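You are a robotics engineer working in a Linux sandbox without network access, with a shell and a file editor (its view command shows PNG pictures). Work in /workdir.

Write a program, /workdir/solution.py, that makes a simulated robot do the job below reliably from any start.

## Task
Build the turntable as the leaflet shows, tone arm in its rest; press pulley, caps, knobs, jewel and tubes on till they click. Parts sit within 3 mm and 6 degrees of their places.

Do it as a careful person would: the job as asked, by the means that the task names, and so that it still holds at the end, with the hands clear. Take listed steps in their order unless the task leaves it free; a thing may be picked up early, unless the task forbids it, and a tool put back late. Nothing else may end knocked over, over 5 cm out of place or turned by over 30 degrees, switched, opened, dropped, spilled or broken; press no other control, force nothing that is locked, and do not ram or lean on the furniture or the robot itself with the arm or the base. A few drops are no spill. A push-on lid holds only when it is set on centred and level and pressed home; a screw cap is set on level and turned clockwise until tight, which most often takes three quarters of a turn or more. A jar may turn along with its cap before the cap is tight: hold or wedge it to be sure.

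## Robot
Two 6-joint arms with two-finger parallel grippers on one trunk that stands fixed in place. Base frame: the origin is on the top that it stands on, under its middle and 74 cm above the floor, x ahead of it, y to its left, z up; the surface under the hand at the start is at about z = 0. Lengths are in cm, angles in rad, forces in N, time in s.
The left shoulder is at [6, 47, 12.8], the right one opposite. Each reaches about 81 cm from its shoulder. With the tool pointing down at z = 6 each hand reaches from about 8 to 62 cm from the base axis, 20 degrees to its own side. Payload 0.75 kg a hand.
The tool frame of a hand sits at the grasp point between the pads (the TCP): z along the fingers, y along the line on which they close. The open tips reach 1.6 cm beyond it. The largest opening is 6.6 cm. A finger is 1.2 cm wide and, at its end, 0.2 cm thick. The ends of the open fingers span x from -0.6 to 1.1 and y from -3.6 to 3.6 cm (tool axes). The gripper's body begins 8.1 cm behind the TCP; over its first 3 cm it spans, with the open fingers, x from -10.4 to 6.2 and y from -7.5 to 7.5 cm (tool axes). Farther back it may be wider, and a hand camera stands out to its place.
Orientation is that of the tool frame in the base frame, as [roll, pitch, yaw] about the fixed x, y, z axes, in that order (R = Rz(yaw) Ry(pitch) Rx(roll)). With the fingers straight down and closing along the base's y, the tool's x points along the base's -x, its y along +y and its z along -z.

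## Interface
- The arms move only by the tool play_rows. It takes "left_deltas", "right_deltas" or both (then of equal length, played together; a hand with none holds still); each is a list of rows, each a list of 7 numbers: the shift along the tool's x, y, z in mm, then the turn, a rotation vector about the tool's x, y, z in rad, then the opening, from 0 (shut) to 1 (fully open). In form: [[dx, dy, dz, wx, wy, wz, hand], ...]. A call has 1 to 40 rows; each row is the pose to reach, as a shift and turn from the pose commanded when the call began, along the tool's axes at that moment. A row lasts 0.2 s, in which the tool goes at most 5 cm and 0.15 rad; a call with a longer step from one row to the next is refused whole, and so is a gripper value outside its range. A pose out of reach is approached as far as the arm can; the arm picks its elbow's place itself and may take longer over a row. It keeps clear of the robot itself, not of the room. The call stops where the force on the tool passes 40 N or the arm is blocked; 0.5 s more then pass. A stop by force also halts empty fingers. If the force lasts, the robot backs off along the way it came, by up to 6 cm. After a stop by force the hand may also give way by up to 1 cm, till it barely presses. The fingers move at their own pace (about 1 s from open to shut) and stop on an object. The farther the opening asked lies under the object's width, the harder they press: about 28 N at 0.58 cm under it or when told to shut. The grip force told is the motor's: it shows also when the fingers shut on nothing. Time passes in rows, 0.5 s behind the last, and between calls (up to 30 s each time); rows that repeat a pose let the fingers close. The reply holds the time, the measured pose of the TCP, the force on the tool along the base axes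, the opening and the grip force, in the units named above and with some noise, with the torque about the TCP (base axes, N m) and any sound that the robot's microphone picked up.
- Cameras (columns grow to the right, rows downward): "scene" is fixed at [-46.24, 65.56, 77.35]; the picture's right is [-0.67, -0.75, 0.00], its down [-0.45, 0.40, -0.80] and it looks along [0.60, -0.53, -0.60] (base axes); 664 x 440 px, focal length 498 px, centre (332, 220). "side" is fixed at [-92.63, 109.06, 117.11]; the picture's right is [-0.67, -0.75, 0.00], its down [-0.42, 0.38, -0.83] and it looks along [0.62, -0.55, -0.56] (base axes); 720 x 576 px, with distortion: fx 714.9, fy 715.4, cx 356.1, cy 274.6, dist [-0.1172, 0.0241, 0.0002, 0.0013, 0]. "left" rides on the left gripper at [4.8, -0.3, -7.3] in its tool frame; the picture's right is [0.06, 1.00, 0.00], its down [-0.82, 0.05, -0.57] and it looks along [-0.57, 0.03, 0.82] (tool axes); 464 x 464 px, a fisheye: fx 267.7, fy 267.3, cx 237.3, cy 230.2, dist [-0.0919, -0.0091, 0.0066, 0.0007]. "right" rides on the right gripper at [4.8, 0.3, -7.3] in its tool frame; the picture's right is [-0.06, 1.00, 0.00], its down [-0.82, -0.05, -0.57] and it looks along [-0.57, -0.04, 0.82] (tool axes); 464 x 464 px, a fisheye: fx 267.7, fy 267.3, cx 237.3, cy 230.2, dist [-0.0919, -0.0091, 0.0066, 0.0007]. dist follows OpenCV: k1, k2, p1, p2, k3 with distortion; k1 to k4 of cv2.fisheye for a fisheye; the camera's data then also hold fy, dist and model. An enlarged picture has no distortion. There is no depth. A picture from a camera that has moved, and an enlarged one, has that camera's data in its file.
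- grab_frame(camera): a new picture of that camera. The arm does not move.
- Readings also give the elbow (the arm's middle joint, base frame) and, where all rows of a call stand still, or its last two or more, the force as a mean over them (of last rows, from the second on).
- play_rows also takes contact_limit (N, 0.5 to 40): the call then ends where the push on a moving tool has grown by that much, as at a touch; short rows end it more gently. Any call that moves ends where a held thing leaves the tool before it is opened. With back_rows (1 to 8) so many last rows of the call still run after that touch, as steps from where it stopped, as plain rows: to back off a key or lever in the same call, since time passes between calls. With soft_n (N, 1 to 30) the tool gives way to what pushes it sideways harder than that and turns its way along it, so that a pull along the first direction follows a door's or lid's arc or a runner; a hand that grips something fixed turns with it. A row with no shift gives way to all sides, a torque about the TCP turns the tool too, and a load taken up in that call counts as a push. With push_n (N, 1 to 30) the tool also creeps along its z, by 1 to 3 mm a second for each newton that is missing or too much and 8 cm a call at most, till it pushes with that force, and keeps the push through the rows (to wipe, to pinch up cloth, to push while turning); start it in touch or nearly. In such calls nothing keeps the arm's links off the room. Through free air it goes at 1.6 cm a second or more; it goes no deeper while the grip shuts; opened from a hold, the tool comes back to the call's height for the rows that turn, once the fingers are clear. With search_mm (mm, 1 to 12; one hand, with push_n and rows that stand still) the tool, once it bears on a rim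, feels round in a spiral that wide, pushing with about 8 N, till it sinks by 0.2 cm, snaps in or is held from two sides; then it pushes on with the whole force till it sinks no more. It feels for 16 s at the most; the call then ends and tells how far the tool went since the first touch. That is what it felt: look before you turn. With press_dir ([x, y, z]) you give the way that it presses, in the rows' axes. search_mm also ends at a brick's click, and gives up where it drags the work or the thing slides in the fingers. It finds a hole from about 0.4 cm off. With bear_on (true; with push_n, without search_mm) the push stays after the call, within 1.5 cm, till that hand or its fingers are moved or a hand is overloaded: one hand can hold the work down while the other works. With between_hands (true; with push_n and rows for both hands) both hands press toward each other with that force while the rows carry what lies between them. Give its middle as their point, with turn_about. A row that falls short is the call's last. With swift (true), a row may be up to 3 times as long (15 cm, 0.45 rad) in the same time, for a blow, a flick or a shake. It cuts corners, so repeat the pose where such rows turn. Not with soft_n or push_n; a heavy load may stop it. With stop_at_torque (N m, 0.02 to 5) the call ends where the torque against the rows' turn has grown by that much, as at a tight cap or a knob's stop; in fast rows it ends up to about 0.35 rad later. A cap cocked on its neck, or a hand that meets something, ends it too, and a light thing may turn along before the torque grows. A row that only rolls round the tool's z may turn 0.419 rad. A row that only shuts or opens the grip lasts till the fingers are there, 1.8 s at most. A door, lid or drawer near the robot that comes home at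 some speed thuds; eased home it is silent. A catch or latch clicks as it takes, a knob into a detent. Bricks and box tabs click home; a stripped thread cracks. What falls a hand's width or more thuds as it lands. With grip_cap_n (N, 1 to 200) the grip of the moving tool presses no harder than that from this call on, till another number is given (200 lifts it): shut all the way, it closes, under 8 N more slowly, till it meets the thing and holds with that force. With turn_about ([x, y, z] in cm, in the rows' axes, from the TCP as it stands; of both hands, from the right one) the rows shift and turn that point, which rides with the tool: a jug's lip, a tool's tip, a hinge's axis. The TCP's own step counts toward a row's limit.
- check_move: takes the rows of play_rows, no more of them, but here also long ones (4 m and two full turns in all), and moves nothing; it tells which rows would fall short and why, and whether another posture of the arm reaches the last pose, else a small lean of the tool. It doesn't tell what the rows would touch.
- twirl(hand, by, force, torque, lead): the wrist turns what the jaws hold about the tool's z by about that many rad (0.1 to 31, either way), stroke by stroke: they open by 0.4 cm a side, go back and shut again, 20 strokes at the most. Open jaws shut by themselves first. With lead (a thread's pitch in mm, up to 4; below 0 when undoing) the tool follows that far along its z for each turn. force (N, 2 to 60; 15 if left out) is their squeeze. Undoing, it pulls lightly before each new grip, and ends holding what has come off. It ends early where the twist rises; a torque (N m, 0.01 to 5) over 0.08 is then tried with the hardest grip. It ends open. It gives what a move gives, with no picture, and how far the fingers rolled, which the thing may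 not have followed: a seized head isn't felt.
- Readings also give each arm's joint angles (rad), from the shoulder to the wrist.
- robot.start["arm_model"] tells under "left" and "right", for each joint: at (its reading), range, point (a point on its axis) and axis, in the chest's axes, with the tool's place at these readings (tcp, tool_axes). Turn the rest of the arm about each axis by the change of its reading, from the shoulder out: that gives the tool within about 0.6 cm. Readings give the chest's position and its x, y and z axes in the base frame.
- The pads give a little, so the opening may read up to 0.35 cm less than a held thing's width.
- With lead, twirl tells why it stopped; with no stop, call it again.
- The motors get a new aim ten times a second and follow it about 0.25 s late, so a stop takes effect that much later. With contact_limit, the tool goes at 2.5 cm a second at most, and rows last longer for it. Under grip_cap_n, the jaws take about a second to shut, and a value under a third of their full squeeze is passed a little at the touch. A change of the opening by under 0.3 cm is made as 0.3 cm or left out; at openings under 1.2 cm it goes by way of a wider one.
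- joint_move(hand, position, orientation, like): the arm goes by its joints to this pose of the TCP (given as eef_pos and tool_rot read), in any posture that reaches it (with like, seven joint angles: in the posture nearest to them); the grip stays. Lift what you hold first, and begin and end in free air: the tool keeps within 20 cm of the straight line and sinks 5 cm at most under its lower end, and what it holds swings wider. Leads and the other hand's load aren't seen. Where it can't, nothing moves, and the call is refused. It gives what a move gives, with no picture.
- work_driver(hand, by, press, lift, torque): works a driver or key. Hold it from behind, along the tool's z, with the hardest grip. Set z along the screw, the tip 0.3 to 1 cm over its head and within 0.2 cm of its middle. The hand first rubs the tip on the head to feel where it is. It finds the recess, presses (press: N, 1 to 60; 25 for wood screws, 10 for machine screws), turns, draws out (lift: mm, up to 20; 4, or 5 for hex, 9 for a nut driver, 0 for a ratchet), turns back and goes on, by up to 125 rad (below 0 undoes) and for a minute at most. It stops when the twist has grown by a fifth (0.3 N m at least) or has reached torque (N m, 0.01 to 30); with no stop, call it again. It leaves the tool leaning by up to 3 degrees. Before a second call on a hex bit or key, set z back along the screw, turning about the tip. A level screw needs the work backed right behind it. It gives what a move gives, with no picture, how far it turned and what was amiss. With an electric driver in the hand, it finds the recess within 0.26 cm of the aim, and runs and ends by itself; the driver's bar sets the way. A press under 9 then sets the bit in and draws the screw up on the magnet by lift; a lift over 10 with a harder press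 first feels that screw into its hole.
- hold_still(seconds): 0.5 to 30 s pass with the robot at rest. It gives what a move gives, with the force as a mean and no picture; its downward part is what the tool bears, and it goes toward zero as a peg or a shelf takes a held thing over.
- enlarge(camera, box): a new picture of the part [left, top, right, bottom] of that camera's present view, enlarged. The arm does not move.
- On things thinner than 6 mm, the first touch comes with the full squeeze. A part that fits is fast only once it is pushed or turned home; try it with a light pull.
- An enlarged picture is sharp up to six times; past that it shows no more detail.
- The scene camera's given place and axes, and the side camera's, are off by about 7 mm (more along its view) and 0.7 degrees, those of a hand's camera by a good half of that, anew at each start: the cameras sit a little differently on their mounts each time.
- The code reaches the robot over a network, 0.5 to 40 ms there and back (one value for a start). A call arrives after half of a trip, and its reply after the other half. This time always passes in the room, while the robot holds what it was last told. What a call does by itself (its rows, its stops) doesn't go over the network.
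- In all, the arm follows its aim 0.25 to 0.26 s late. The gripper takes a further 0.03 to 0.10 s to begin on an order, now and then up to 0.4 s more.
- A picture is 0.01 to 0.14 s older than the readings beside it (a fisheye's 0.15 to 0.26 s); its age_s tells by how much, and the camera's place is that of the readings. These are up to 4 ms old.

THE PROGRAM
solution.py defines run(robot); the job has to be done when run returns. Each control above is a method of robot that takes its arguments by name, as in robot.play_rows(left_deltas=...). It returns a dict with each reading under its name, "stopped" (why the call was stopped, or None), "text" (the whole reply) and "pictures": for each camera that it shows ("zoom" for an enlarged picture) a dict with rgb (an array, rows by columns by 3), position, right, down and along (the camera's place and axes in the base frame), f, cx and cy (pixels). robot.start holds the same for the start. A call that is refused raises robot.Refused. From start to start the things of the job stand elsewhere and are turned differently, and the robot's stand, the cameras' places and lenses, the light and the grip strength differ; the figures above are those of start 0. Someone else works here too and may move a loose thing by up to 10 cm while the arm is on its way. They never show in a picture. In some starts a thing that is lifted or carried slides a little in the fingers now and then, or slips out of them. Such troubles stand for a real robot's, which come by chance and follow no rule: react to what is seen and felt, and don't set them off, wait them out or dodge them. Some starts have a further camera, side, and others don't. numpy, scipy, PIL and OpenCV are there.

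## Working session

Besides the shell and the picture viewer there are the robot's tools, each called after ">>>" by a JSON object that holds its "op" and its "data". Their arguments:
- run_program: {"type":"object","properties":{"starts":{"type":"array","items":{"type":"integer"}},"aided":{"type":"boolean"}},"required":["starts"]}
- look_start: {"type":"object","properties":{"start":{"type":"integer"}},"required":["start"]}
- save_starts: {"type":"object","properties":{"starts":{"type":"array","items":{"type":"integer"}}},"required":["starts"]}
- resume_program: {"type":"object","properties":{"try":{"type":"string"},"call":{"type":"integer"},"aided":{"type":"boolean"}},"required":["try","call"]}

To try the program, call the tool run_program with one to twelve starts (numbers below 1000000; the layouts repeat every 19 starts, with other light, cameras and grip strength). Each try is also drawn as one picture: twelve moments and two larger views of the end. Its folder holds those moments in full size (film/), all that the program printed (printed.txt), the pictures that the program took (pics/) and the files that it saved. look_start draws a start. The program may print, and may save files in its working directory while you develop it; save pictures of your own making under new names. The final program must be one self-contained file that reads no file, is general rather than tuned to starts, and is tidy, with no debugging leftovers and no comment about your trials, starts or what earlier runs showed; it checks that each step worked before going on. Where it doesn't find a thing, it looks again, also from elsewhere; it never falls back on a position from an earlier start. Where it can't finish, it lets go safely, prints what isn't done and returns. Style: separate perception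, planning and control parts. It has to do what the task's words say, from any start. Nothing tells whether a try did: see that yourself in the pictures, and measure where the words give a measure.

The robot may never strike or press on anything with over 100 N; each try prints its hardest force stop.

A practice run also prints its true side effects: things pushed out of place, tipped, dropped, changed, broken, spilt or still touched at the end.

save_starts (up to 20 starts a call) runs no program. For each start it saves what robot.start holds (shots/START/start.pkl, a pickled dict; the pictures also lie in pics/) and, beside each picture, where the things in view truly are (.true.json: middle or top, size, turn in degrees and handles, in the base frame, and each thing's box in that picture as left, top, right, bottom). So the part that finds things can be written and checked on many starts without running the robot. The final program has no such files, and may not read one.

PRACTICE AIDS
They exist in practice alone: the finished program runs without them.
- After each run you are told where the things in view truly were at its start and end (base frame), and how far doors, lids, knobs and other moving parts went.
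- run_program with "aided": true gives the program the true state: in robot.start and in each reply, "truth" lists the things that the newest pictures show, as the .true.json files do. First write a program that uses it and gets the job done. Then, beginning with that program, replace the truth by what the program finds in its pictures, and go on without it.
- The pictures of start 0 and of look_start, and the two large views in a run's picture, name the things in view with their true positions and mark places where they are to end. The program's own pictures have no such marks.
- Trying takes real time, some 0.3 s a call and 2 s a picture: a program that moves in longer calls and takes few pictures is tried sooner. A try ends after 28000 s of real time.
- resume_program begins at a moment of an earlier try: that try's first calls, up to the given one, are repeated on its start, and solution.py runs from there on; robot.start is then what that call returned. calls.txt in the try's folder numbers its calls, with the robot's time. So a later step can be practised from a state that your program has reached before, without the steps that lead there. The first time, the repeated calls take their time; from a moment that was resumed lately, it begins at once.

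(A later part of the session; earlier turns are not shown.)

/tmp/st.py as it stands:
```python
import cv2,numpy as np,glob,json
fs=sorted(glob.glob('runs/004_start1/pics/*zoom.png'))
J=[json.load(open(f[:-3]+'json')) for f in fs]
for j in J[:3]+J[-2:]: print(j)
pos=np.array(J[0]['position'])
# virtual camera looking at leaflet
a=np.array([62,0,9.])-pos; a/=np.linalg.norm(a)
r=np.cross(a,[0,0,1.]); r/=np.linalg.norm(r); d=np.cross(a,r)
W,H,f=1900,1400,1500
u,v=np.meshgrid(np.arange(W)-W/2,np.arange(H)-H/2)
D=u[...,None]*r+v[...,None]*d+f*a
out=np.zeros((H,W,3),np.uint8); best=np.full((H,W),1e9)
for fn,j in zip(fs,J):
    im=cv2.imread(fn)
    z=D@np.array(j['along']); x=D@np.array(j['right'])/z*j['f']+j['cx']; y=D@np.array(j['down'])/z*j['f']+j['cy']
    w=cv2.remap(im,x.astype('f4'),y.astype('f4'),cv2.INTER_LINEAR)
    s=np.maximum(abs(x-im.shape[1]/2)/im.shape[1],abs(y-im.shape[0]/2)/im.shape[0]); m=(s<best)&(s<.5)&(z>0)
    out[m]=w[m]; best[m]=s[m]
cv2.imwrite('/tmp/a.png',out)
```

```bash
cd /workdir && cat src/60_control* src/65_rig* src/70_scout*
```

```text
# =============================================================================
# Control: driving one arm
# =============================================================================

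# How far (degrees) a joint's aim must lead it to move it forward or backward, and the same per N m of load.
LEAD_FORWARD = np.radians([[0.28, 0.08, -0.15, 0.14, 0.2, 0.37], [0.0, -0.055, 0.0, -0.9, -1.0, 0.0]])
LEAD_BACKWARD = np.radians([[-0.28, -0.31, -1.13, -0.14, -0.08, -0.37], [0.0, -0.18, 0.0, -0.9, -1.0, 0.0]])
JOINT_TOLERANCE = np.radians([0.05, 0.05, 0.07, 0.1, 0.1, 0.25])
TRIM_LIMIT = np.radians([0.4, 0.7, 0.7, 1.2, 0.8, 1.0])


class Trouble(Exception):
    """Something did not go as planned, and is worth another attempt."""


class Defeat(Exception):
    """The job cannot go on."""


def bridged(side, start, end):
    """Joint angles from `start` (left out) to `end` in steps that a row can make."""
    step = difference(tool_pose(side, end), tool_pose(side, start))
    if np.linalg.norm(step[:3]) < 4.7 and np.linalg.norm(step[3:]) < 0.14:
        return [end]
    return bridged(side, start, (start + end) / 2) + bridged(side, (start + end) / 2, end)


class Arm:
    """Drives an arm by its joints, making up for their friction and sag. Poses given and returned are true ones."""

    def __init__(self, robot, side, model):
        self.robot, self.side, self.model = robot, side, model
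        self.aim = None
        self.aim_known = False
        self.jaws = 1.0
        self.load = None         # the part that the fingers should hold, with its pose in the tool's frame
        self.load_width = 0.0
        self.clicked = False
        self.trim = np.zeros((2, 6))
        self.note(robot.start)

    def note(self, reply):
        self.read = joints_for(self.side, read_pose(reply, self.side))
        self.opening = reply[f"{self.side}_opening"]
        self.clicked |= any(sound in reply["text"].partition("heard:")[2] for sound in ("snap", "click"))

    @property
    def joints(self):
        return self.model.true_joints(self.read)

    @property
    def pose(self):
        return tool_pose(self.side, self.joints)

    @property
    def holds(self):
        return self.load is not None and abs(self.opening + 0.1 - self.load_width) < 0.35

    def lead(self, q, forward):
        load = gravity_load(self.side, q)
        return np.where(forward, LEAD_FORWARD[0] + LEAD_FORWARD[1] * load + self.trim[0],
                        LEAD_BACKWARD[0] + LEAD_BACKWARD[1] * load + self.trim[1])

    def send(self, control, **arguments):
        try:
            reply = control(**arguments)
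        except self.robot.Refused as refusal:
            raise Trouble(f"the {self.side} arm refused a move ({refusal})") from refusal
        self.note(reply)
        return reply

    def jump(self, q):
        """Goes to these joint readings in the robot's own way, which also makes the arm's aim known."""
        T = tool_pose(self.side, q)
        flip = -1.0 if self.side == "left" else 1.0
        like = [flip * q[0], q[1], 0.0, q[2], flip * q[3], q[4], flip * q[5]]
        self.send(self.robot.joint_move, hand=self.side, position=T[:3, 3].tolist(), like=np.array(like).tolist(),
                  orientation=Rotation.from_matrix(T[:3, :3]).as_euler("xyz").tolist())
        self.aim, self.aim_known = q.copy(), True

    def rows_to(self, aims):
        back = inverse(tool_pose(self.side, self.aim))
        steps = [back @ tool_pose(self.side, aim) for aim in aims]
        return [(10 * step[:3, 3]).tolist() + rotvec(step[:3, :3]).tolist() + [self.jaws] for step in steps]

    def play(self, aims):
        aims = [q for a, b in zip([self.aim, *aims], aims) for q in bridged(self.side, a, b)]
        for first in range(0, len(aims), 40):
            batch = aims[first:first + 40]
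            reply = self.send(self.robot.play_rows, **{f"{self.side}_deltas": self.rows_to(batch)})
            self.aim = batch[-1]
            if reply["stopped"]:
                self.aim, self.aim_known = self.read.copy(), False
            if self.load and not self.holds:
                raise Trouble(f"the {self.side} hand does not hold the part")
            if reply["stopped"]:
                raise Trouble(f"the {self.side} arm was stopped")

    def follow(self, path, rest=1, free=True):
        """Runs through true joint angles, a row each. In `free` air, what the joints miss trims their leads."""
        at, aim, aims = self.read, self.aim, []
        way = np.zeros(6, int)
        for q in map(self.model.read_joints, path):
            moves, forward = np.abs(q - at) > JOINT_TOLERANCE, q > at
            aim, at = np.where(moves, q + self.lead(q, forward), aim), np.where(moves, q, at)
            way = np.where(moves, np.where(forward, 1, -1), way)
            aims.append(aim)
        self.play(aims + [aim] * rest)
        if free and self.aim_known and self.read[2] > 0.75:
            miss = np.clip(at - self.read, -TRIM_LIMIT, TRIM_LIMIT)
            self.trim = np.clip(self.trim + 0.45 * miss * [way > 0, way < 0], -TRIM_LIMIT, TRIM_LIMIT)

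    def reach(self, *poses, speed=2.0, **options):
        """Takes the tool through these poses in straight lines."""
        poses = [self.pose, *poses]
        path = [self.joints] + [q for a, b in zip(poses, poses[1:]) for q in straight(self.side, a, b)]
        self.follow(paced(self.side, path, speed), **options)

    def settle(self, goal, aside, along):
        """Corrects the tool till it is near enough to the goal, sideways and in height."""
        for _ in range(4):
            miss = difference(goal, self.pose)
            if np.linalg.norm(miss[:2]) < aside and abs(miss[2]) < along and abs(miss[5]) < 0.012:
                break
            self.follow([joints_for(self.side, goal)])

    def press(self, tool, point, force, wiggle=0.0):
        """Pushes straight down at a point, with the tool drawn towards a pose. A side force may circle meanwhile."""
        q = self.model.read_joints(joints_for(self.side, tool))
        sinking = joints_for(self.side, shifted(tool, -0.5 * UP)) > joints_for(self.side, tool)
        pushes = [-force * UP]
        if wiggle:
            pushes += [rot_z(k * math.pi / 3) @ [wiggle, 0.0, -force] for k in range(7)] + pushes
        aims = [q + self.lead(q, sinking) + wind_up(self.side, self.joints, push, point) for push in pushes]
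        self.play(self.ramp(aims[0]) + aims)

    def relax(self):
        """Takes the load off the joints, leaving the tool where it is."""
        self.play(self.ramp(self.read + (self.lead(self.read, True) + self.lead(self.read, False)) / 2))

    def ramp(self, aim):
        return list(np.linspace(self.aim, aim, 2 + int(np.abs(aim - self.aim).max() / 0.03))[1:])

    def set_jaws(self, opening):
        self.jaws, self.load = opening / FULL_OPENING, None
        self.play([self.aim])

    def grasp(self, load, width):
        """Shuts the fingers and checks that they have met something of this width."""
        self.set_jaws(0.0)
        self.load, self.load_width = load, width
        self.play([self.aim])


class Rig:
    """Both arms with their cameras. One arm works at a time, while the other is parked."""

    def __init__(self, robot, world):
        self.robot, self.world = robot, world
        start = robot.start
        self.models = {side: ArmModel(side, inverse(read_pose(start, side)) @ camera_pose(start["pictures"][side]))
                       for side in SIDES}
        self.arms = {side: Arm(robot, side, self.models[side]) for side in SIDES}
        self.working = None
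        self.answers = {}      # what the robot has said about reaching poses

    def begin(self):
        for side in sorted(SIDES, key=lambda side: -abs(self.arms[side].pose[1, 3])):
            self.arms[side].jump(parking(side))

    def obstacles(self, side, without=None):
        return Obstacles(side, self.world, without)

    def scenery(self, side, without=None):
        """The known solids that may stand in the way of this arm's camera."""
        return self.world.furniture() + BASE_PLATES + self.world.things(without) + other_arm(side)

    def use(self, side):
        """Parks any other arm that has been working, and returns this one."""
        if self.working not in (None, side):
            self.travel(self.working, parking(self.working))
        self.working = side
        return self.arms.get(side)

    def in_reach(self, side, tool, opening):
        """Whether the robot lets the tool go there; near its own body it is asked."""
        arm, q, hull = self.arms[side], joints_for(side, tool), Hull(opening)
        if (q[2] < 2.72 and base_margin(side, apply(tool, hull.guarded)) > 2.5
                and nearest(MAST, apply(tool, hull.points), 2.0) >= 2.0):
            return True
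        key = side, *np.round(q, 3), opening
        if key not in self.answers:
            path = [*np.linspace(arm.joints, parking(side), 10)[1:],
                    *np.linspace(parking(side), joints_for(side, raised(side, tool, 16.0)), 12)[1:], q]
            rows = [row[:6] + [opening / FULL_OPENING] for row in arm.rows_to([arm.model.read_joints(q) for q in path])]
            try:
                answer = self.robot.check_move(**{f"{side}_deltas": rows})["text"]
                self.answers[key] = "reaches the last pose" not in answer
            except self.robot.Refused:
                return base_margin(side, apply(tool, hull.guarded)) > 0.5
        return self.answers[key]

    def travel(self, side, goal):
        arm = self.use(side)
        if not arm.aim_known:
            arm.reach(raised(side, arm.pose, max(arm.pose[2, 3] + 3.0, 16.0)))
            arm.jump(arm.read)
        hull = Hull(max(arm.opening, arm.jaws * FULL_OPENING), arm.load.solids if arm.load else ())
        path = route(self.obstacles(side), arm.joints, goal, hull)
        if path is None:
            raise Trouble(f"no clear way for the {side} arm")
        arm.follow(paced(side, path), rest=2)
        if np.linalg.norm(difference(arm.pose, tool_pose(side, goal))[:3]) > 0.8:
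            arm.jump(arm.aim)
            arm.follow([goal], rest=2)

    def look(self, side):
        arm = self.arms[side]
        picture = Picture(self.robot.grab_frame(camera=side)["pictures"][side])
        return View(arm.model, arm.read, arm.opening, picture)

    def zoom(self, view, point, radius):
        """An enlarged picture of a ball about a point of the base frame. The arm must not have moved since the view."""
        local = apply(inverse(view.camera), point)
        size = view.picture.size[0]
        half = np.clip(1.1 * radius * view.picture.scale(local), size / 12, size / 2)
        middle = np.clip(view.picture.project(local), half, size - half)
        box = np.round([*(middle - half), *(middle + half)]).astype(int).tolist()
        return Picture(self.robot.enlarge(camera=view.side, box=box)["pictures"]["zoom"])


# =============================================================================
# Control: looking round
# =============================================================================

SURE = 0.52     # the score from which a sighting is believed


def believable(fit):
    return fit.support > 0.4 and fit.count > 150


class Scout:
    """Moves the cameras about to find the plinth, calibrate the arms and find the parts."""

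    def __init__(self, rig):
        self.rig, self.world = rig, rig.world
        self.calibration = Calibration(rig.models)
        self.last_view = {}

    def look_from(self, side, q):
        self.rig.arms[side].jaws = 1.0
        self.rig.travel(side, q)
        view = self.last_view[side] = self.rig.look(side)
        return view

    def find_plinth(self):
        """Looks over the middle of the table till the plinth shows. Returns that view and the fit."""
        for (x, y), side in itertools.product(((27, 0), (24, 12), (24, -12), (38, 0), (30, 25), (30, -25)), SIDES):
            options = viewpoints(self.rig.obstacles(side), self.rig.models[side].camera, np.array([x, y, DECK_HEIGHT]),
                                 (40.0,), (0.4, 0.6, 0.2, 0.8), (0,))
            for q, _, _ in itertools.islice(options, 1):
                view = self.look_from(side, q)
                fit = discover_plinth(view, self.world.turntable())
                if believable(fit):
                    self.world.plinth = on_table(view.camera @ fit.pose)
                    return view, fit
        raise Defeat("the plinth is not to be found")

    def calibrate(self):
        """Looks at the plinth in several postures of each arm, and maps the table from the same views."""
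        view, fit = self.find_plinth()
        views = [view]
        self.learn(view, fit)
        for side in sorted(SIDES, key=lambda side: side != view.side):
            good = 0
            for q in self.postures_to_calibrate(side):
                view = self.look_from(side, q)
                views.append(view)
                if not good:
                    self.calibration.add_fingers(side, sight_fingers(view, [view.picture]))
                fit = sight_plinth(view, PLINTH, self.world.plinth, 2.0 if good > 1 else 6.0)
                if believable(fit):
                    self.learn(view, fit)
                    good += 1
                if good == 5:
                    break
            if good < 3:
                raise Defeat(f"the {side} camera does not make out the plinth")
        map_table(self.world, views)
        return views

    def learn(self, view, fit):
        self.calibration.add_plinth(view.side, view.read, fit)
        self.world.plinth = self.calibration.solve(self.world.plinth)

    def postures_to_calibrate(self, side):
        """Yields joint angles that show the plinth, each as unlike those before as can be."""
        options = [q for q, _, _ in viewpoints(self.rig.obstacles(side), self.rig.models[side].camera,
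                                               self.world.plinth[:3, 3], (26.0, 36.0), (0.0, 0.2, 0.4, 0.6, 0.8),
                                               (0, 75, -75, 150, -150))]
        taken = []
        for _ in range(min(9, len(options))):
            taken.append(max(options, key=lambda q: min([np.linalg.norm((q - past) * [2, 2, 2, 1, 2, 0.6]) for past in taken]
                                                        or [-abs(q[5]) - q[1]])))
            yield taken[-1]

    def search(self, wanted, coverage, looks, views=None):
        """Looks over the table till no part of the wanted kinds is missing. Returns whether that came about.
        If earlier `views` are given, the table is mapped further, too."""
        rig = self.rig
        for _ in range(looks):
            choice = coverage.best_view(self.last_view, {side: rig.obstacles(side) for side in SIDES},
                                        {side: rig.scenery(side) for side in SIDES})
            if choice is not None:
                view = self.look_from(*choice)
                unknown = self.examine(view, tumbled=views is None or len(coverage.tried) > 8)
                coverage.strike(view, self.in_view(view), unknown)
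                if views is not None:
                    views.append(view)
                    map_table(self.world, views)
            if not set(wanted) & set(self.world.missing()):
                return True
        return False

    def survey(self):
        """Calibrates the arms and finds the parts of the kit."""
        views = self.calibrate()
        self.search(KINDS, Coverage(self.world), 24, views)

    def find_again(self, kind, about):
        """Looks for a part that was last known near `about`: nearby first, then on the deck, then everywhere."""
        coverage = Coverage(self.world, about)
        over_deck = self.world.beyond_deck(about) < 0.0
        return (self.search([kind], coverage, 1 if over_deck else 2) or self.search_deck(kind, about, 0)
                or self.search([kind], coverage, 8) or self.search_deck(kind, about, 1)
                or self.search([kind], Coverage(self.world), 16) or self.search_deck(kind, about, 2))

    def look_at(self, point, distance, choice=0):
        """A view of a point from above; each `choice` takes it from another side. None if there is no such view."""
        options = [(side, q) for side in SIDES for q, _, _ in viewpoints(
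            self.rig.obstacles(side), self.rig.models[side].camera, point, (distance,), (0.0, 0.3, 0.6), (0, 90, -90))]
        if not options:
            return None
        options.sort(key=lambda option: posture_cost(option[1]) + (option[0] != self.rig.working))
        eyes = np.array([(tool_pose(side, q) @ self.rig.models[side].camera)[:3, 3] for side, q in options])
        taken = [0]
        for _ in range(choice):
            taken.append(np.argmax(np.linalg.norm(eyes[:, None] - eyes[taken], axis=2).min(1)))
        return self.look_from(*options[taken[-1]])

    def search_deck(self, kind, about, choice):
        """Goes over the deck and the platter piece by piece. Returns whether the part is found."""
        tiles = apply(self.world.plinth, self.world.tiles())
        while len(tiles):
            first = tiles[np.argmin(np.linalg.norm(tiles - about, axis=1))]
            near = np.linalg.norm(tiles - first, axis=1) < 13.0
            group, tiles = tiles[near], tiles[~near]
            view, sightings = self.look_at(group.mean(0), 30.0, choice), []
            for tile in group if view else ():
                closeup = Closeup(view, self.rig.zoom(view, tile, 5.0 + kind.extent), self.in_view(view))
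                sightings += closeup.recognise([kind], tile, 5.0, tile[2], tumbled=True)
            if self.believe(sightings):
                return True
        return False

    def in_view(self, view, without=None):
        return self.rig.scenery(view.side, without) + arm_links(view.side, view.model.true_joints(view.read))[:2]

    def examine(self, view, tumbled):
        """Enlarges what the view shows besides the known things. Returns the spots that remain unknown."""
        for part in absent_parts(view, self.world, lambda part: self.in_view(view, part)):
            self.world.loose.remove(part)
        unknown = []
        while True:
            spots = [spot for spot in unexplained_spots(view, self.world, self.in_view(view))
                     if all(np.linalg.norm(spot.point - other.point) > 1.0 for other in unknown)]
            worthwhile = [spot for spot in spots if unit(view.camera[:3, 3] - spot.point)[2] > 0.72]
            if not worthwhile or not self.world.missing():
                return unknown + spots
            spot = min(worthwhile, key=lambda spot: (not spot.whole, np.linalg.norm(spot.point - view.camera[:3, 3])))
            if not self.identify(view, spot, tumbled):
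                unknown.append(spot)

    def identify(self, view, spot, tumbled):
        closeup = Closeup(view, self.rig.zoom(view, spot.point, spot.radius + 2.5), self.in_view(view))
        kinds = [kind for kind in KINDS if kind.extent < 2.2 * spot.radius + (1.0 if spot.whole else 2.5)]
        fallen = [kind for kind in kinds if tumbled and kind in self.world.missing()]
        reach = min(spot.radius + 1.0, 5.0)
        return self.believe(closeup.recognise([kind for kind in kinds if kind not in fallen], spot.point, reach)
                            + closeup.recognise(fallen, spot.point, reach, tumbled=True))

    def believe(self, sightings):
        """Enters the best sighting if it is sure. Returns whether that told anything new."""
        possible = [sighting for sighting in sightings if self.world.has_room_for(sighting.part)]
        best = max(possible, key=lambda sighting: sighting.score, default=None)
        return best is not None and best.score > SURE and self.world.take_note(best.part)
```

```bash
cd /workdir && cat src/80_fitter* src/90_run* dev/hooks.py dev/build.sh dev/st.py
```

```text
# =============================================================================
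# Control: taking the parts and fitting them
# =============================================================================

RECOGNISED = 0.42        # the score from which a part is believed to be where it was expected
HOME = 0.25              # a part that is nearer than this to its home is down
PUSHES = (6.0, 12.0, 17.0, 22.0, 26.0, 30.0, 33.0, 36.0, 40.0)     # N; a push fit is tried with each in turn
AIM_OFFSETS = [(0, 0, 0)] * 3 + [(0.12, 0, 0), (-0.12, 0, 0), (0, 0.12, 0), (0, -0.12, 0)]


class Fitter:
    """Brings the parts to their seats one at a time, and checks each step."""

    def __init__(self, rig, scout):
        self.rig, self.scout, self.world = rig, scout, rig.world
        self.move = None            # the move under way
        self.in_doubt = None        # a part that may no longer be where it was last known to be

    def fit(self, seat):
        failures = collections.Counter()
        for _ in range(14):
            try:
                self.empty_hand()
                if seat not in self.world.filled:
                    self.carry_out(self.choose(seat, failures))
                elif not self.poke(seat, failures):
                    raise Trouble("no click")
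                if self.world.is_done(seat):
                    return
            except Trouble as trouble:
                print(f"{seat.kind.name}: {trouble}; trying again")
                failures[self.move and self.move.grip] += 1
        raise Defeat(f"the {seat.kind.name} could not be fitted")

    def choose(self, seat, failures):
        """The next move towards filling a seat. Missing parts are looked for first."""
        if self.in_doubt is not None:
            self.scout.find_again(self.in_doubt.kind, self.in_doubt.centre)
            self.in_doubt = None
        if not any(part.kind is seat.kind for part in self.world.loose):
            self.scout.find_again(seat.kind, self.world.plinth[:3, 3])
        move = next_move(self.world, seat, self.rig.in_reach, failures)
        if move is None:
            missing = seat.kind in self.world.missing()
            raise Defeat(f"the {seat.kind.name} " + ("is not to be found" if missing else "cannot be reached"))
        return move

    def carry_out(self, move):
        self.move = move
        if self.pick(move):
            self.insert(move) if move.seat else self.put_down(move, move.place)
        self.move = None

    def empty_hand(self):
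        """Leaves the hand empty and in free air, if a move has been broken off."""
        if self.move is None:
            return
        arm = self.rig.arms[self.move.grip.side]
        if arm.holds:
            self.put_down(self.move, self.move.pick)
        else:
            if arm.load:
                self.in_doubt = Part(arm.load.kind, arm.pose @ arm.load.pose)
            arm.set_jaws(self.move.grip.opening)
            arm.reach(raised(arm.side, arm.pose, arm.pose[2, 3] + 4.0), free=False)
        self.move = None

    def pick(self, move):
        """Looks at the part from just above, and takes it if it lies as was planned for."""
        part, side, kind = move.part, move.grip.side, move.part.kind
        arm = self.rig.use(side)
        arm.jaws = move.grip.opening / FULL_OPENING
        rise = apply(part.pose, kind.points)[:, 2].max() - apply(move.pick, PINCH)[2] + 2.2
        self.rig.travel(side, joints_for(side, raised(side, move.pick, move.pick[2, 3] + rise)))
        view = self.rig.look(side)
        closeup = Closeup(view, view.picture, self.scout.in_view(view, part))
        sighting = closeup.refine(closeup.try_out(kind, part.pose[:3, :3], part.centre, part.level, 1.5)[1])
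        self.world.loose.remove(part)
        self.in_doubt = part
        if sighting.score < RECOGNISED:
            return False
        held = inverse(move.pick) @ part.pose
        goal = sighting.part.pose @ inverse(held)
        gap = self.rig.obstacles(side).gap(joints_for(side, goal), Hull(arm.opening))
        if np.linalg.norm(sighting.part.centre - part.centre) > 1.0 or gap < 0.1:
            self.world.loose.append(sighting.part)
            self.in_doubt = None
            return False
        move.pick = goal
        arm.reach(raised(side, goal, goal[2, 3] + rise - 1.0), shifted(goal, UP), goal, speed=1.5)
        arm.settle(goal, 0.12, 0.1)
        if arm.pose[2, 3] > goal[2, 3] + 0.4:
            raise Trouble("the fingers came down on something")
        actual = inverse(arm.pose) @ sighting.part.pose
        arm.grasp(Part(kind, shifted(actual, (held - actual)[:3, 3] * [0, 1, 0])), move.grip.hold.width)
        self.in_doubt = None
        return True

    def look_at_load(self, arm):
        """Learns how the part sits in the fingers. Returns the view."""
        view = self.rig.look(arm.side)
        held, fit = sight_held(view, arm.load)
        if fit.support > 0.25:
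            arm.load.pose = held
        return view

    def put_down(self, move, tool):
        """Sets the held part down where it would rest with the tool at this pose."""
        arm, kind = self.rig.arms[move.grip.side], move.part.kind
        level = Part(kind, tool @ inverse(move.grip.tool(kind))).level
        self.rig.travel(arm.side, joints_for(arm.side, shifted(tool, 1.5 * UP)))
        self.look_at_load(arm)
        part = Part(kind, settled(kind, tool @ arm.load.pose))
        part.pose = resting(kind, part.pose[:3, :3], np.array([*part.centre[:2], level]))
        way = Approach(part.pose, arm.load, arm.pose)
        arm.reach(way.tool(0.5), speed=0.8)
        for depth in (0.0, 0.15):
            if way.height(arm.pose) > 0.03:
                arm.reach(way.tool(-depth), speed=0.4, free=False)
        self.world.loose.append(Part(kind, way.home))
        self.let_go(arm)

    def let_go(self, arm):
        """Opens the fingers and draws them up clear of the part."""
        top = apply(arm.pose @ arm.load.pose, arm.load.kind.points)[:, 2].max()
        arm.set_jaws(min(arm.load_width + 0.8, FULL_OPENING))
        arm.reach(raised(arm.side, arm.pose, arm.pose[2, 3] + top - apply(arm.pose, PINCH)[2] + 2.5), free=False)

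    def insert(self, move):
        arm, seat = self.rig.arms[move.grip.side], move.seat
        depth = seat.mouth - seat.height
        hover = raised(arm.side, move.place, move.place[2, 3] + depth + 1.2)
        self.rig.travel(arm.side, joints_for(arm.side, hover))
        arm.clicked = False
        for offset in AIM_OFFSETS:
            plinth = self.sight_plinth_at(self.look_at_load(arm), seat)
            way = Approach(shifted(plinth @ seat.pose, offset), arm.load, arm.pose)
            arm.reach(way.tool(depth + 0.4), speed=0.8)
            arm.settle(way.tool(depth + 0.4), 0.06, 0.2)
            if self.slide_down(arm, way, depth, HOME + 0.2 * seat.clicks):
                break
            arm.relax()
            arm.reach(raised(arm.side, arm.pose, hover[2, 3]), hover, speed=1.0, free=False)
        else:
            raise Trouble("it does not go onto its seat")
        pushes = PUSHES[1:-2] if seat.kind is TUBE else PUSHES[:3] if seat.clicks else (4.0,)
        self.press_home(arm, way.tool(0.0), way.held[:3, 3], pushes)
        self.world.filled.append(seat)
        if arm.clicked:
            self.world.clicked.append(seat)
        self.let_go(arm)
        self.check_fitted(seat, self.rig.look(arm.side))

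    def sight_plinth_at(self, view, seat):
        """The plinth's pose as it shows about a seat."""
        arm = self.rig.arms[view.side]
        screens = [view.hand, (arm.load.solids if arm.load else [], inverse(arm.model.camera))]
        plinth, fit = sight_seat(view, self.world.turntable(), self.world.plinth, seat, screens)
        if fit.support < 0.3:
            raise Trouble("the plinth is not where it was")
        return plinth

    def slide_down(self, arm, way, depth, near):
        """Lowers the part step by step, and jiggles it if it sticks once it has entered.
        Returns whether it came `near` its home."""
        stuck = 0
        while (height := way.height(arm.pose)) > near:
            entered = height < depth - 0.35
            if stuck > (3 if entered else 1):
                return False
            if stuck:
                arm.press(way.tool(height - 0.1), way.foot(arm.pose), 2.0 + 2.0 * stuck, wiggle=1.5 * entered)
            else:
                step = min(height, 1.2 if entered else height - depth + 0.55)
                arm.reach(way.tool(height - step), speed=0.8 if entered else 0.25, free=False)
            if np.linalg.norm((way.foot(arm.pose) - way.home[:3, 3])[:2]) > 0.6:
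                return False
            gained = height - way.height(arm.pose)
            stuck = 0 if gained > (0.25 if stuck else step - 0.25) else stuck + 1
        return True

    def press_home(self, arm, tool, point, pushes):
        """Pushes down at a point of the tool's frame, harder and harder till there is a click, the tool sinks
        past where it should end, or the arm will not push harder."""
        try:
            for push in pushes:
                sunk = tool[2, 3] - arm.pose[2, 3]
                if arm.clicked or sunk > 0.6:
                    break
                arm.press(shifted(tool, -sunk * UP), apply(arm.pose, point), push)
        except Trouble:
            if arm.aim_known:
                raise
        else:
            arm.relax()

    def poke(self, seat, failures):
        """Presses a fitted part home with the shut fingertips. Returns whether it clicked."""
        part = Part(seat.kind, self.world.plinth @ seat.pose)
        choice = Planner(self.world, part, self.rig.in_reach, failures).best_poke()
        if choice is None:
            raise Defeat(f"the {seat.kind.name} cannot be pressed on")
        poke, poised = choice
        failures[poke] += 1
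        arm = self.rig.use(poke.side)
        arm.jaws, arm.clicked = 0.0, False
        self.rig.travel(arm.side, joints_for(arm.side, raised(arm.side, poised, poised[2, 3] + 1.0)))
        poised = self.sight_plinth_at(self.rig.look(arm.side), seat) @ inverse(self.world.plinth) @ poised
        arm.reach(poised, speed=0.6)
        arm.settle(poised, 0.06, 0.15)
        touching = shifted(poised, -poke.POISE * UP)
        arm.reach(touching, speed=0.3, free=False)
        self.press_home(arm, touching, np.array([TIP_X, 0.0, TIP_Z]), PUSHES)
        arm.reach(raised(arm.side, arm.pose, poised[2, 3] + 2.0), speed=1.0, free=False)
        if arm.clicked:
            self.world.clicked.append(seat)
        return arm.clicked

    def check_fitted(self, seat, view):
        """Looks whether a part is home, in case of doubt from other sides too. If not, it counts as loose again."""
        home, found = Part(seat.kind, self.world.plinth @ seat.pose), None
        for choice in range(4):
            if choice:
                view = self.scout.look_at(home.centre, 20.0, choice - 1)
            if view is not None:
                picture = self.rig.zoom(view, home.centre, seat.kind.extent + 2.0) if choice else view.picture
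                step = sight_fitted(view, picture, self.world, seat)
                if step is not None and step[2] < 0.55 and np.linalg.norm(step[3:]) < 0.1:
                    return
                found = found if step is None else step
        self.world.vacate(seat)
        if found is None:
            self.in_doubt = home
        else:
            self.world.loose.append(Part(seat.kind, nudged(home.pose, found)))
        raise Trouble("it is not in its place")

    def stand_down(self):
        """Sets down whatever is still held, and parks the working arm."""
        for _ in range(3):
            try:
                self.empty_hand()
                return self.rig.use(None)
            except Trouble as trouble:
                print(f"While clearing the hands: {trouble}")


def run(robot):
    world = World()
    rig = Rig(robot, world)
    scout = Scout(rig)
    fitter = Fitter(rig, scout)
    try:
        rig.begin()
        scout.survey()
        for seat in STEPS:
            fitter.fit(seat)
    except (Trouble, Defeat) as trouble:
        print(f"Stopped: {trouble}.")
    fitter.stand_down()
    undone = [seat.kind.name for seat in STEPS if not world.is_done(seat)]
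    print("Not fitted: " + ", ".join(undone) if undone else "The turntable is built.")


# ---- development hooks (never in the final program)
import pickle, time, traceback, base64, zlib
LOG=[]; CALLS=[]; DEV={}; RESUME=None
OUT=[]
def print(*a,**k): OUT.append(' '.join(map(str,a)))
def say(*a): print(*[np.round(x,2).tolist() if isinstance(x,(np.ndarray,float,np.floating)) else x for x in a])
def pack(c):
    c=dict(c); c['png']=cv2.imencode('.png',np.asarray(c.pop('rgb'))[...,::-1])[1]; return c
def hook(owner,name):
    def deco(f):
        old=owner[name] if isinstance(owner,dict) else getattr(owner,name)
        new=lambda *a,**k: f(old,*a,**k)
        owner.__setitem__(name,new) if isinstance(owner,dict) else setattr(owner,name,new)
    return deco
@hook(Picture,'__init__')
def _(old,self,data): old(self,data); self.data=data
def vdump(view):
    if not hasattr(view,'dump'): view.dump=dict(h=view.side,q=view.read,op=view.opening,c=pack(view.picture.data),nominal=view.model.nominal_camera)
    return dict(view=view.dump,errors=view.model.errors.copy())
def wdump(w): return dict(plinth=w.plinth,stand=w.stand.corners,table=w.table,loose=[(p.kind.name,p.pose.copy()) for p in w.loose],filled=[STEPS.index(s) for s in w.filled])
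def log(what,view=None,**k): LOG.append(dict(what=what,n=len(CALLS),step=DEV.get('step'),world=wdump(DEV['rig'].world),**(vdump(view) if view else {}),**k))
class Counting:
    def __init__(self,robot): self._r=robot
    def __getattr__(self,name):
        f=getattr(self._r,name)
        if name in('start','Refused') or not callable(f): return f
        def g(**k):
            c=dict(name=name,step=DEV.get('step'),phase=DEV.get('phase')); CALLS.append(c); r=f(**k)
            if name in('play_rows','joint_move'):
                c.update({x:r.get(x) for x in('time_s','stopped','heard')})
                if r['stopped'] or r.get('heard') not in(None,'snap'): say('   !',len(CALLS),c['phase'],(r['stopped'] or '')[:90],r.get('heard'))
                if 'short' in r['text']: say('   ! short',len(CALLS),c['phase'],r['text'][max(0,r['text'].index('short')-80):][:200].replace('\n',' | '))
            if name=='check_move': c['text']=r['text']
            return r
        return g
@hook(Arm,'jump')
def _(old,self,q):
    if self.aim is not None: say('   jump',self.side,len(CALLS),np.degrees(self.aim-self.read))
    old(self,q)
@hook(Rig,'__init__')
def _(old,self,robot,world): DEV['rig']=self; old(self,robot,world)
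@hook(Arm,'note')
def _(old,self,r):
    old(self,r); s=self.side
    if CALLS: CALLS[-1].update(side=s,aim=None if self.aim is None else self.aim.copy(),read=self.read,op=self.opening,F=r[s+'_contact_force'],T=r[s+'_wrist_torque'],grip=r[s+'_grip_force'])
@hook(Rig,'look')
def _(old,self,side):
    v=old(self,side); a=self.arms[side]; log('look',v,phase=DEV.get('phase'),load=a.load and (a.load.kind.name,a.load.pose.copy())); return v
@hook(Rig,'zoom')
def _(old,self,view,point,radius):
    p=old(self,view,point,radius); log('zoom',view,zoom=pack(p.data),point=point,radius=radius); return p
def phased(cls,name):
    @hook(cls,name)
    def _(old,*a,**k):
        was=DEV.get('phase'); DEV['phase']=name
        try: return old(*a,**k)
        finally: DEV['phase']=was
for n in('pick','put_down','insert','poke','slide_down','press_home','check_fitted','empty_hand','let_go'): phased(Fitter,n)
for n in('search','calibrate','search_deck'): phased(Scout,n)
def snapshot(f):
    r=f.rig; return dict(world=wdump(r.world),working=r.working,arms={s:dict(nominal=a.model.nominal_camera,errors=a.model.errors.copy(),aim=a.aim.copy(),jaws=a.jaws,trim=a.trim.copy(),known=a.aim_known) for s,a in r.arms.items()})
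@hook(Fitter,'fit')
def _(old,self,seat):
    i=DEV['step']=STEPS.index(seat)
    if seat in self.world.filled: return
    if i>=DEV.get('until',99): raise Defeat('dev stop')
    log('step',state=snapshot(self)); say(i,seat.kind.name,'call',len(CALLS)); return old(self,seat)
@hook(Fitter,'choose')
def _(old,self,*a):
    t=time.process_time(); m=old(self,*a); say(' move',m.part.kind.name if m.part.kind is not STEPS[DEV['step']].kind else '',m.grip.side,m.grip.hold.spin,m.grip.tilt,'up' if m.part.pose[2,2]>.7 else 'DOWN' if m.part.pose[2,2]<-.7 else 'ly','seat' if m.seat else 'relay',m.part.centre,'cost',m.cost,'cpu',round(time.process_time()-t)); log('move',kind=m.part.kind.name,pose=m.part.pose.copy(),pick=m.pick,place=m.place); return m
@hook(Closeup,'refine')
def _(old,self,part):
    s=old(self,part)
    if DEV.get('phase')=='pick': say(' hover',s.score,s.part.centre)
    return s
@hook(globals(),'sight_held')
def _(old,view,load):
    g,f=old(view,load); d=difference(g,load.pose); say(' held',f.support,d[:3],np.degrees(d[3:]).round(0)); return g,f
@hook(globals(),'fit_edges')
def _(old,*a,**k): f=old(*a,**k); DEV.setdefault('fits',[]).append(f.support); del DEV['fits'][:-9]; return f
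@hook(globals(),'sight_fitted')
def _(old,view,pic,world,seat):
    d=old(view,pic,world,seat); n=len(np.arange(0.0, seat.mouth - seat.height + 0.4, 0.8)); say(' after',max(DEV['fits'][-n:]),*(('NONE',) if d is None else (d[:3],np.degrees(d[3:]).round(0)))); return d
@hook(Fitter,'slide_down')
def _(old,self,arm,way,*a):
    k=len(CALLS); off=lambda q: way.foot(tool_pose(arm.side,arm.model.true_joints(q)))-way.home[:3,3]
    try: return old(self,arm,way,*a)
    finally: say(' down',off(CALLS[k-1]['read']),[round(float(off(c['read'])[2]),2) for c in CALLS[k:] if 'read' in c],off(arm.read)[:2]); DEV['way']=way
@hook(Fitter,'press_home')
def _(old,self,arm,tool,point,pushes):
    k=len(CALLS); off=lambda q: apply(tool_pose(arm.side,arm.model.true_joints(q)),point)-apply(tool,point)
    try: return old(self,arm,tool,point,pushes)
    finally: say(' press',*[' '.join([','.join(str(int(x)) for x in c['F']),'('+','.join(str(int(round(100*x))) for x in off(c['read']))+')',c['heard'] or '']) for c in CALLS[k-1:] if 'read' in c],'CLICK' if arm.clicked else '')
@hook(Planner,'best_poke')
def _(old,self):
    r=old(self); say(' poke',r and r[0]); return r
for nm in('survey','find_again','search_deck'):
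  @hook(Scout,nm)
  def _(old,self,*a,nm=nm,**k):
    n=len(CALLS); m=[x.name for x in self.world.missing()]; r=old(self,*a,**k); say(' search',nm,m if len(m)<5 else len(m),'->',[x.name for x in self.world.missing()],'calls',len(CALLS)-n); return r
@hook(Scout,'believe')
def _(old,self,S):
    r=old(self,S)
    if DEV.get('step') is not None: say('  believe',r,*[f'{s.part.kind.name} {s.part.pose[2,2]:.0f} {s.part.centre.round(1).tolist()} e{s.edges:.2f} c{s.colours:.2f} g{s.ground:.2f}={s.score:.2f};' for s in sorted(S,key=lambda s:-s.score)[:3]])
    return r
@hook(Arm,'play')
def _(old,self,aims):
    try: old(self,aims)
    finally: CALLS[-1]['aim2']=self.aim.copy()
@hook(globals(),'run')
def _(old,robot):
    try:
        if RESUME:
            S=pickle.loads(zlib.decompress(base64.b64decode(RESUME))); KN={k.name:k for k in KINDS}; CALLS.extend(dict(name='old',step=None) for _ in range(S['n']))
            def begin(rig):
                W,d=rig.world,S['world']; W.plinth=d['plinth']; W.stand=Block(d['stand']); W.table=d['table']; W.loose=[Part(KN[n],p) for n,p in d['loose']]; W.filled=[STEPS[i] for i in d['filled']]; W.clicked=list(W.filled); rig.working=S['working']
                for s,a in rig.arms.items():
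                    d=S['arms'][s]; a.model.nominal_camera=d['nominal']; a.model.set(d['errors']); a.aim,a.jaws,a.trim,a.aim_known=d['aim'],d['jaws'],d['trim'],d['known']
            robot.start.setdefault('pictures',{})
            for s in SIDES: robot.start['pictures'].setdefault(s,dict(position=[0,0,0],right=[1,0,0],down=[0,1,0],along=[0,0,1]))
            Rig.begin=begin; Scout.survey=lambda self: self.last_view.update({s:self.rig.look(s) for s in SIDES})
        old(Counting(robot))
    except Exception: print(traceback.format_exc()[-900:])
    log('end'); pickle.dump(LOG,open('log.pkl','wb')); pickle.dump(CALLS,open('calls.pkl','wb'))
    open('dev.txt','w').write('\n'.join(OUT)+'\n'); import sys; sys.stdout.write(OUT[-1][:150])
#!/bin/bash
# build.sh [extra files...] : concatenates src (and extras) into solution.py
cd /workdir; cat src/*.py "$@" > solution.py; python3 -c "import ast;ast.parse(open('solution.py').read())"
import re,sys,glob,ast,numpy as np,collections
runs=sys.argv[1:]; rows=[]; after=collections.defaultdict(list); hov=collections.defaultdict(list); held=collections.defaultdict(list)
for r in runs:
  for f in sorted(glob.glob(f'/workdir/runs/{r}_start*/dev.txt')):
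    for line in open(f):
        m=re.match(r'(\d+) (.*) call',line)
        if m: name=m[2]
        if line.startswith(' move'): mv=' '.join(line.split()[1:4])
        if line.startswith(' down'):
            a,b,c=[ast.literal_eval(x) for x in re.findall(r'\[.*?\]',line)]; rows.append((f.split('/')[-2],name,mv,a,b,c))
        if line.startswith(' after'):
            a,b=[ast.literal_eval(x) for x in re.findall(r'\[.*?\]',line)[:2]]; after[name].append((float(line.split()[1]),a[2],np.hypot(*b[:2])))
        if line.startswith(' hover'): hov[name].append(float(line.split()[1]))
        if line.startswith(' held'): held[name].append(float(line.split()[1]))
e=np.array([np.hypot(*r[3][:2]) for r in rows]); print('n',len(e),'start miss pct',np.percentile(e,[50,90,97,100]).round(2),'end',np.percentile([np.hypot(*r[5]) for r in rows],[50,90,97,100]).round(2))
for r in rows:
    h=[r[3][2]]+r[4]
    if any(a-b<0.2 for a,b in zip(h,h[1:])) or np.hypot(*r[5])>0.3: print(*r)
for k,v in after.items():
    v=np.array(v); print(k.ljust(14),'after',np.sort(v[:,0])[:4],'dz',np.sort(v[:,1])[[0,-2,-1]],'tilt',np.sort(v[:,2])[-2:].round(),'hover',np.sort(hov[k])[:3],'held',np.sort(held[k])[:3])
```

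```bash
cd /workdir && dev/build.sh dev/hooks.py && wc -l solution.py
```

```text
2610 solution.py
```

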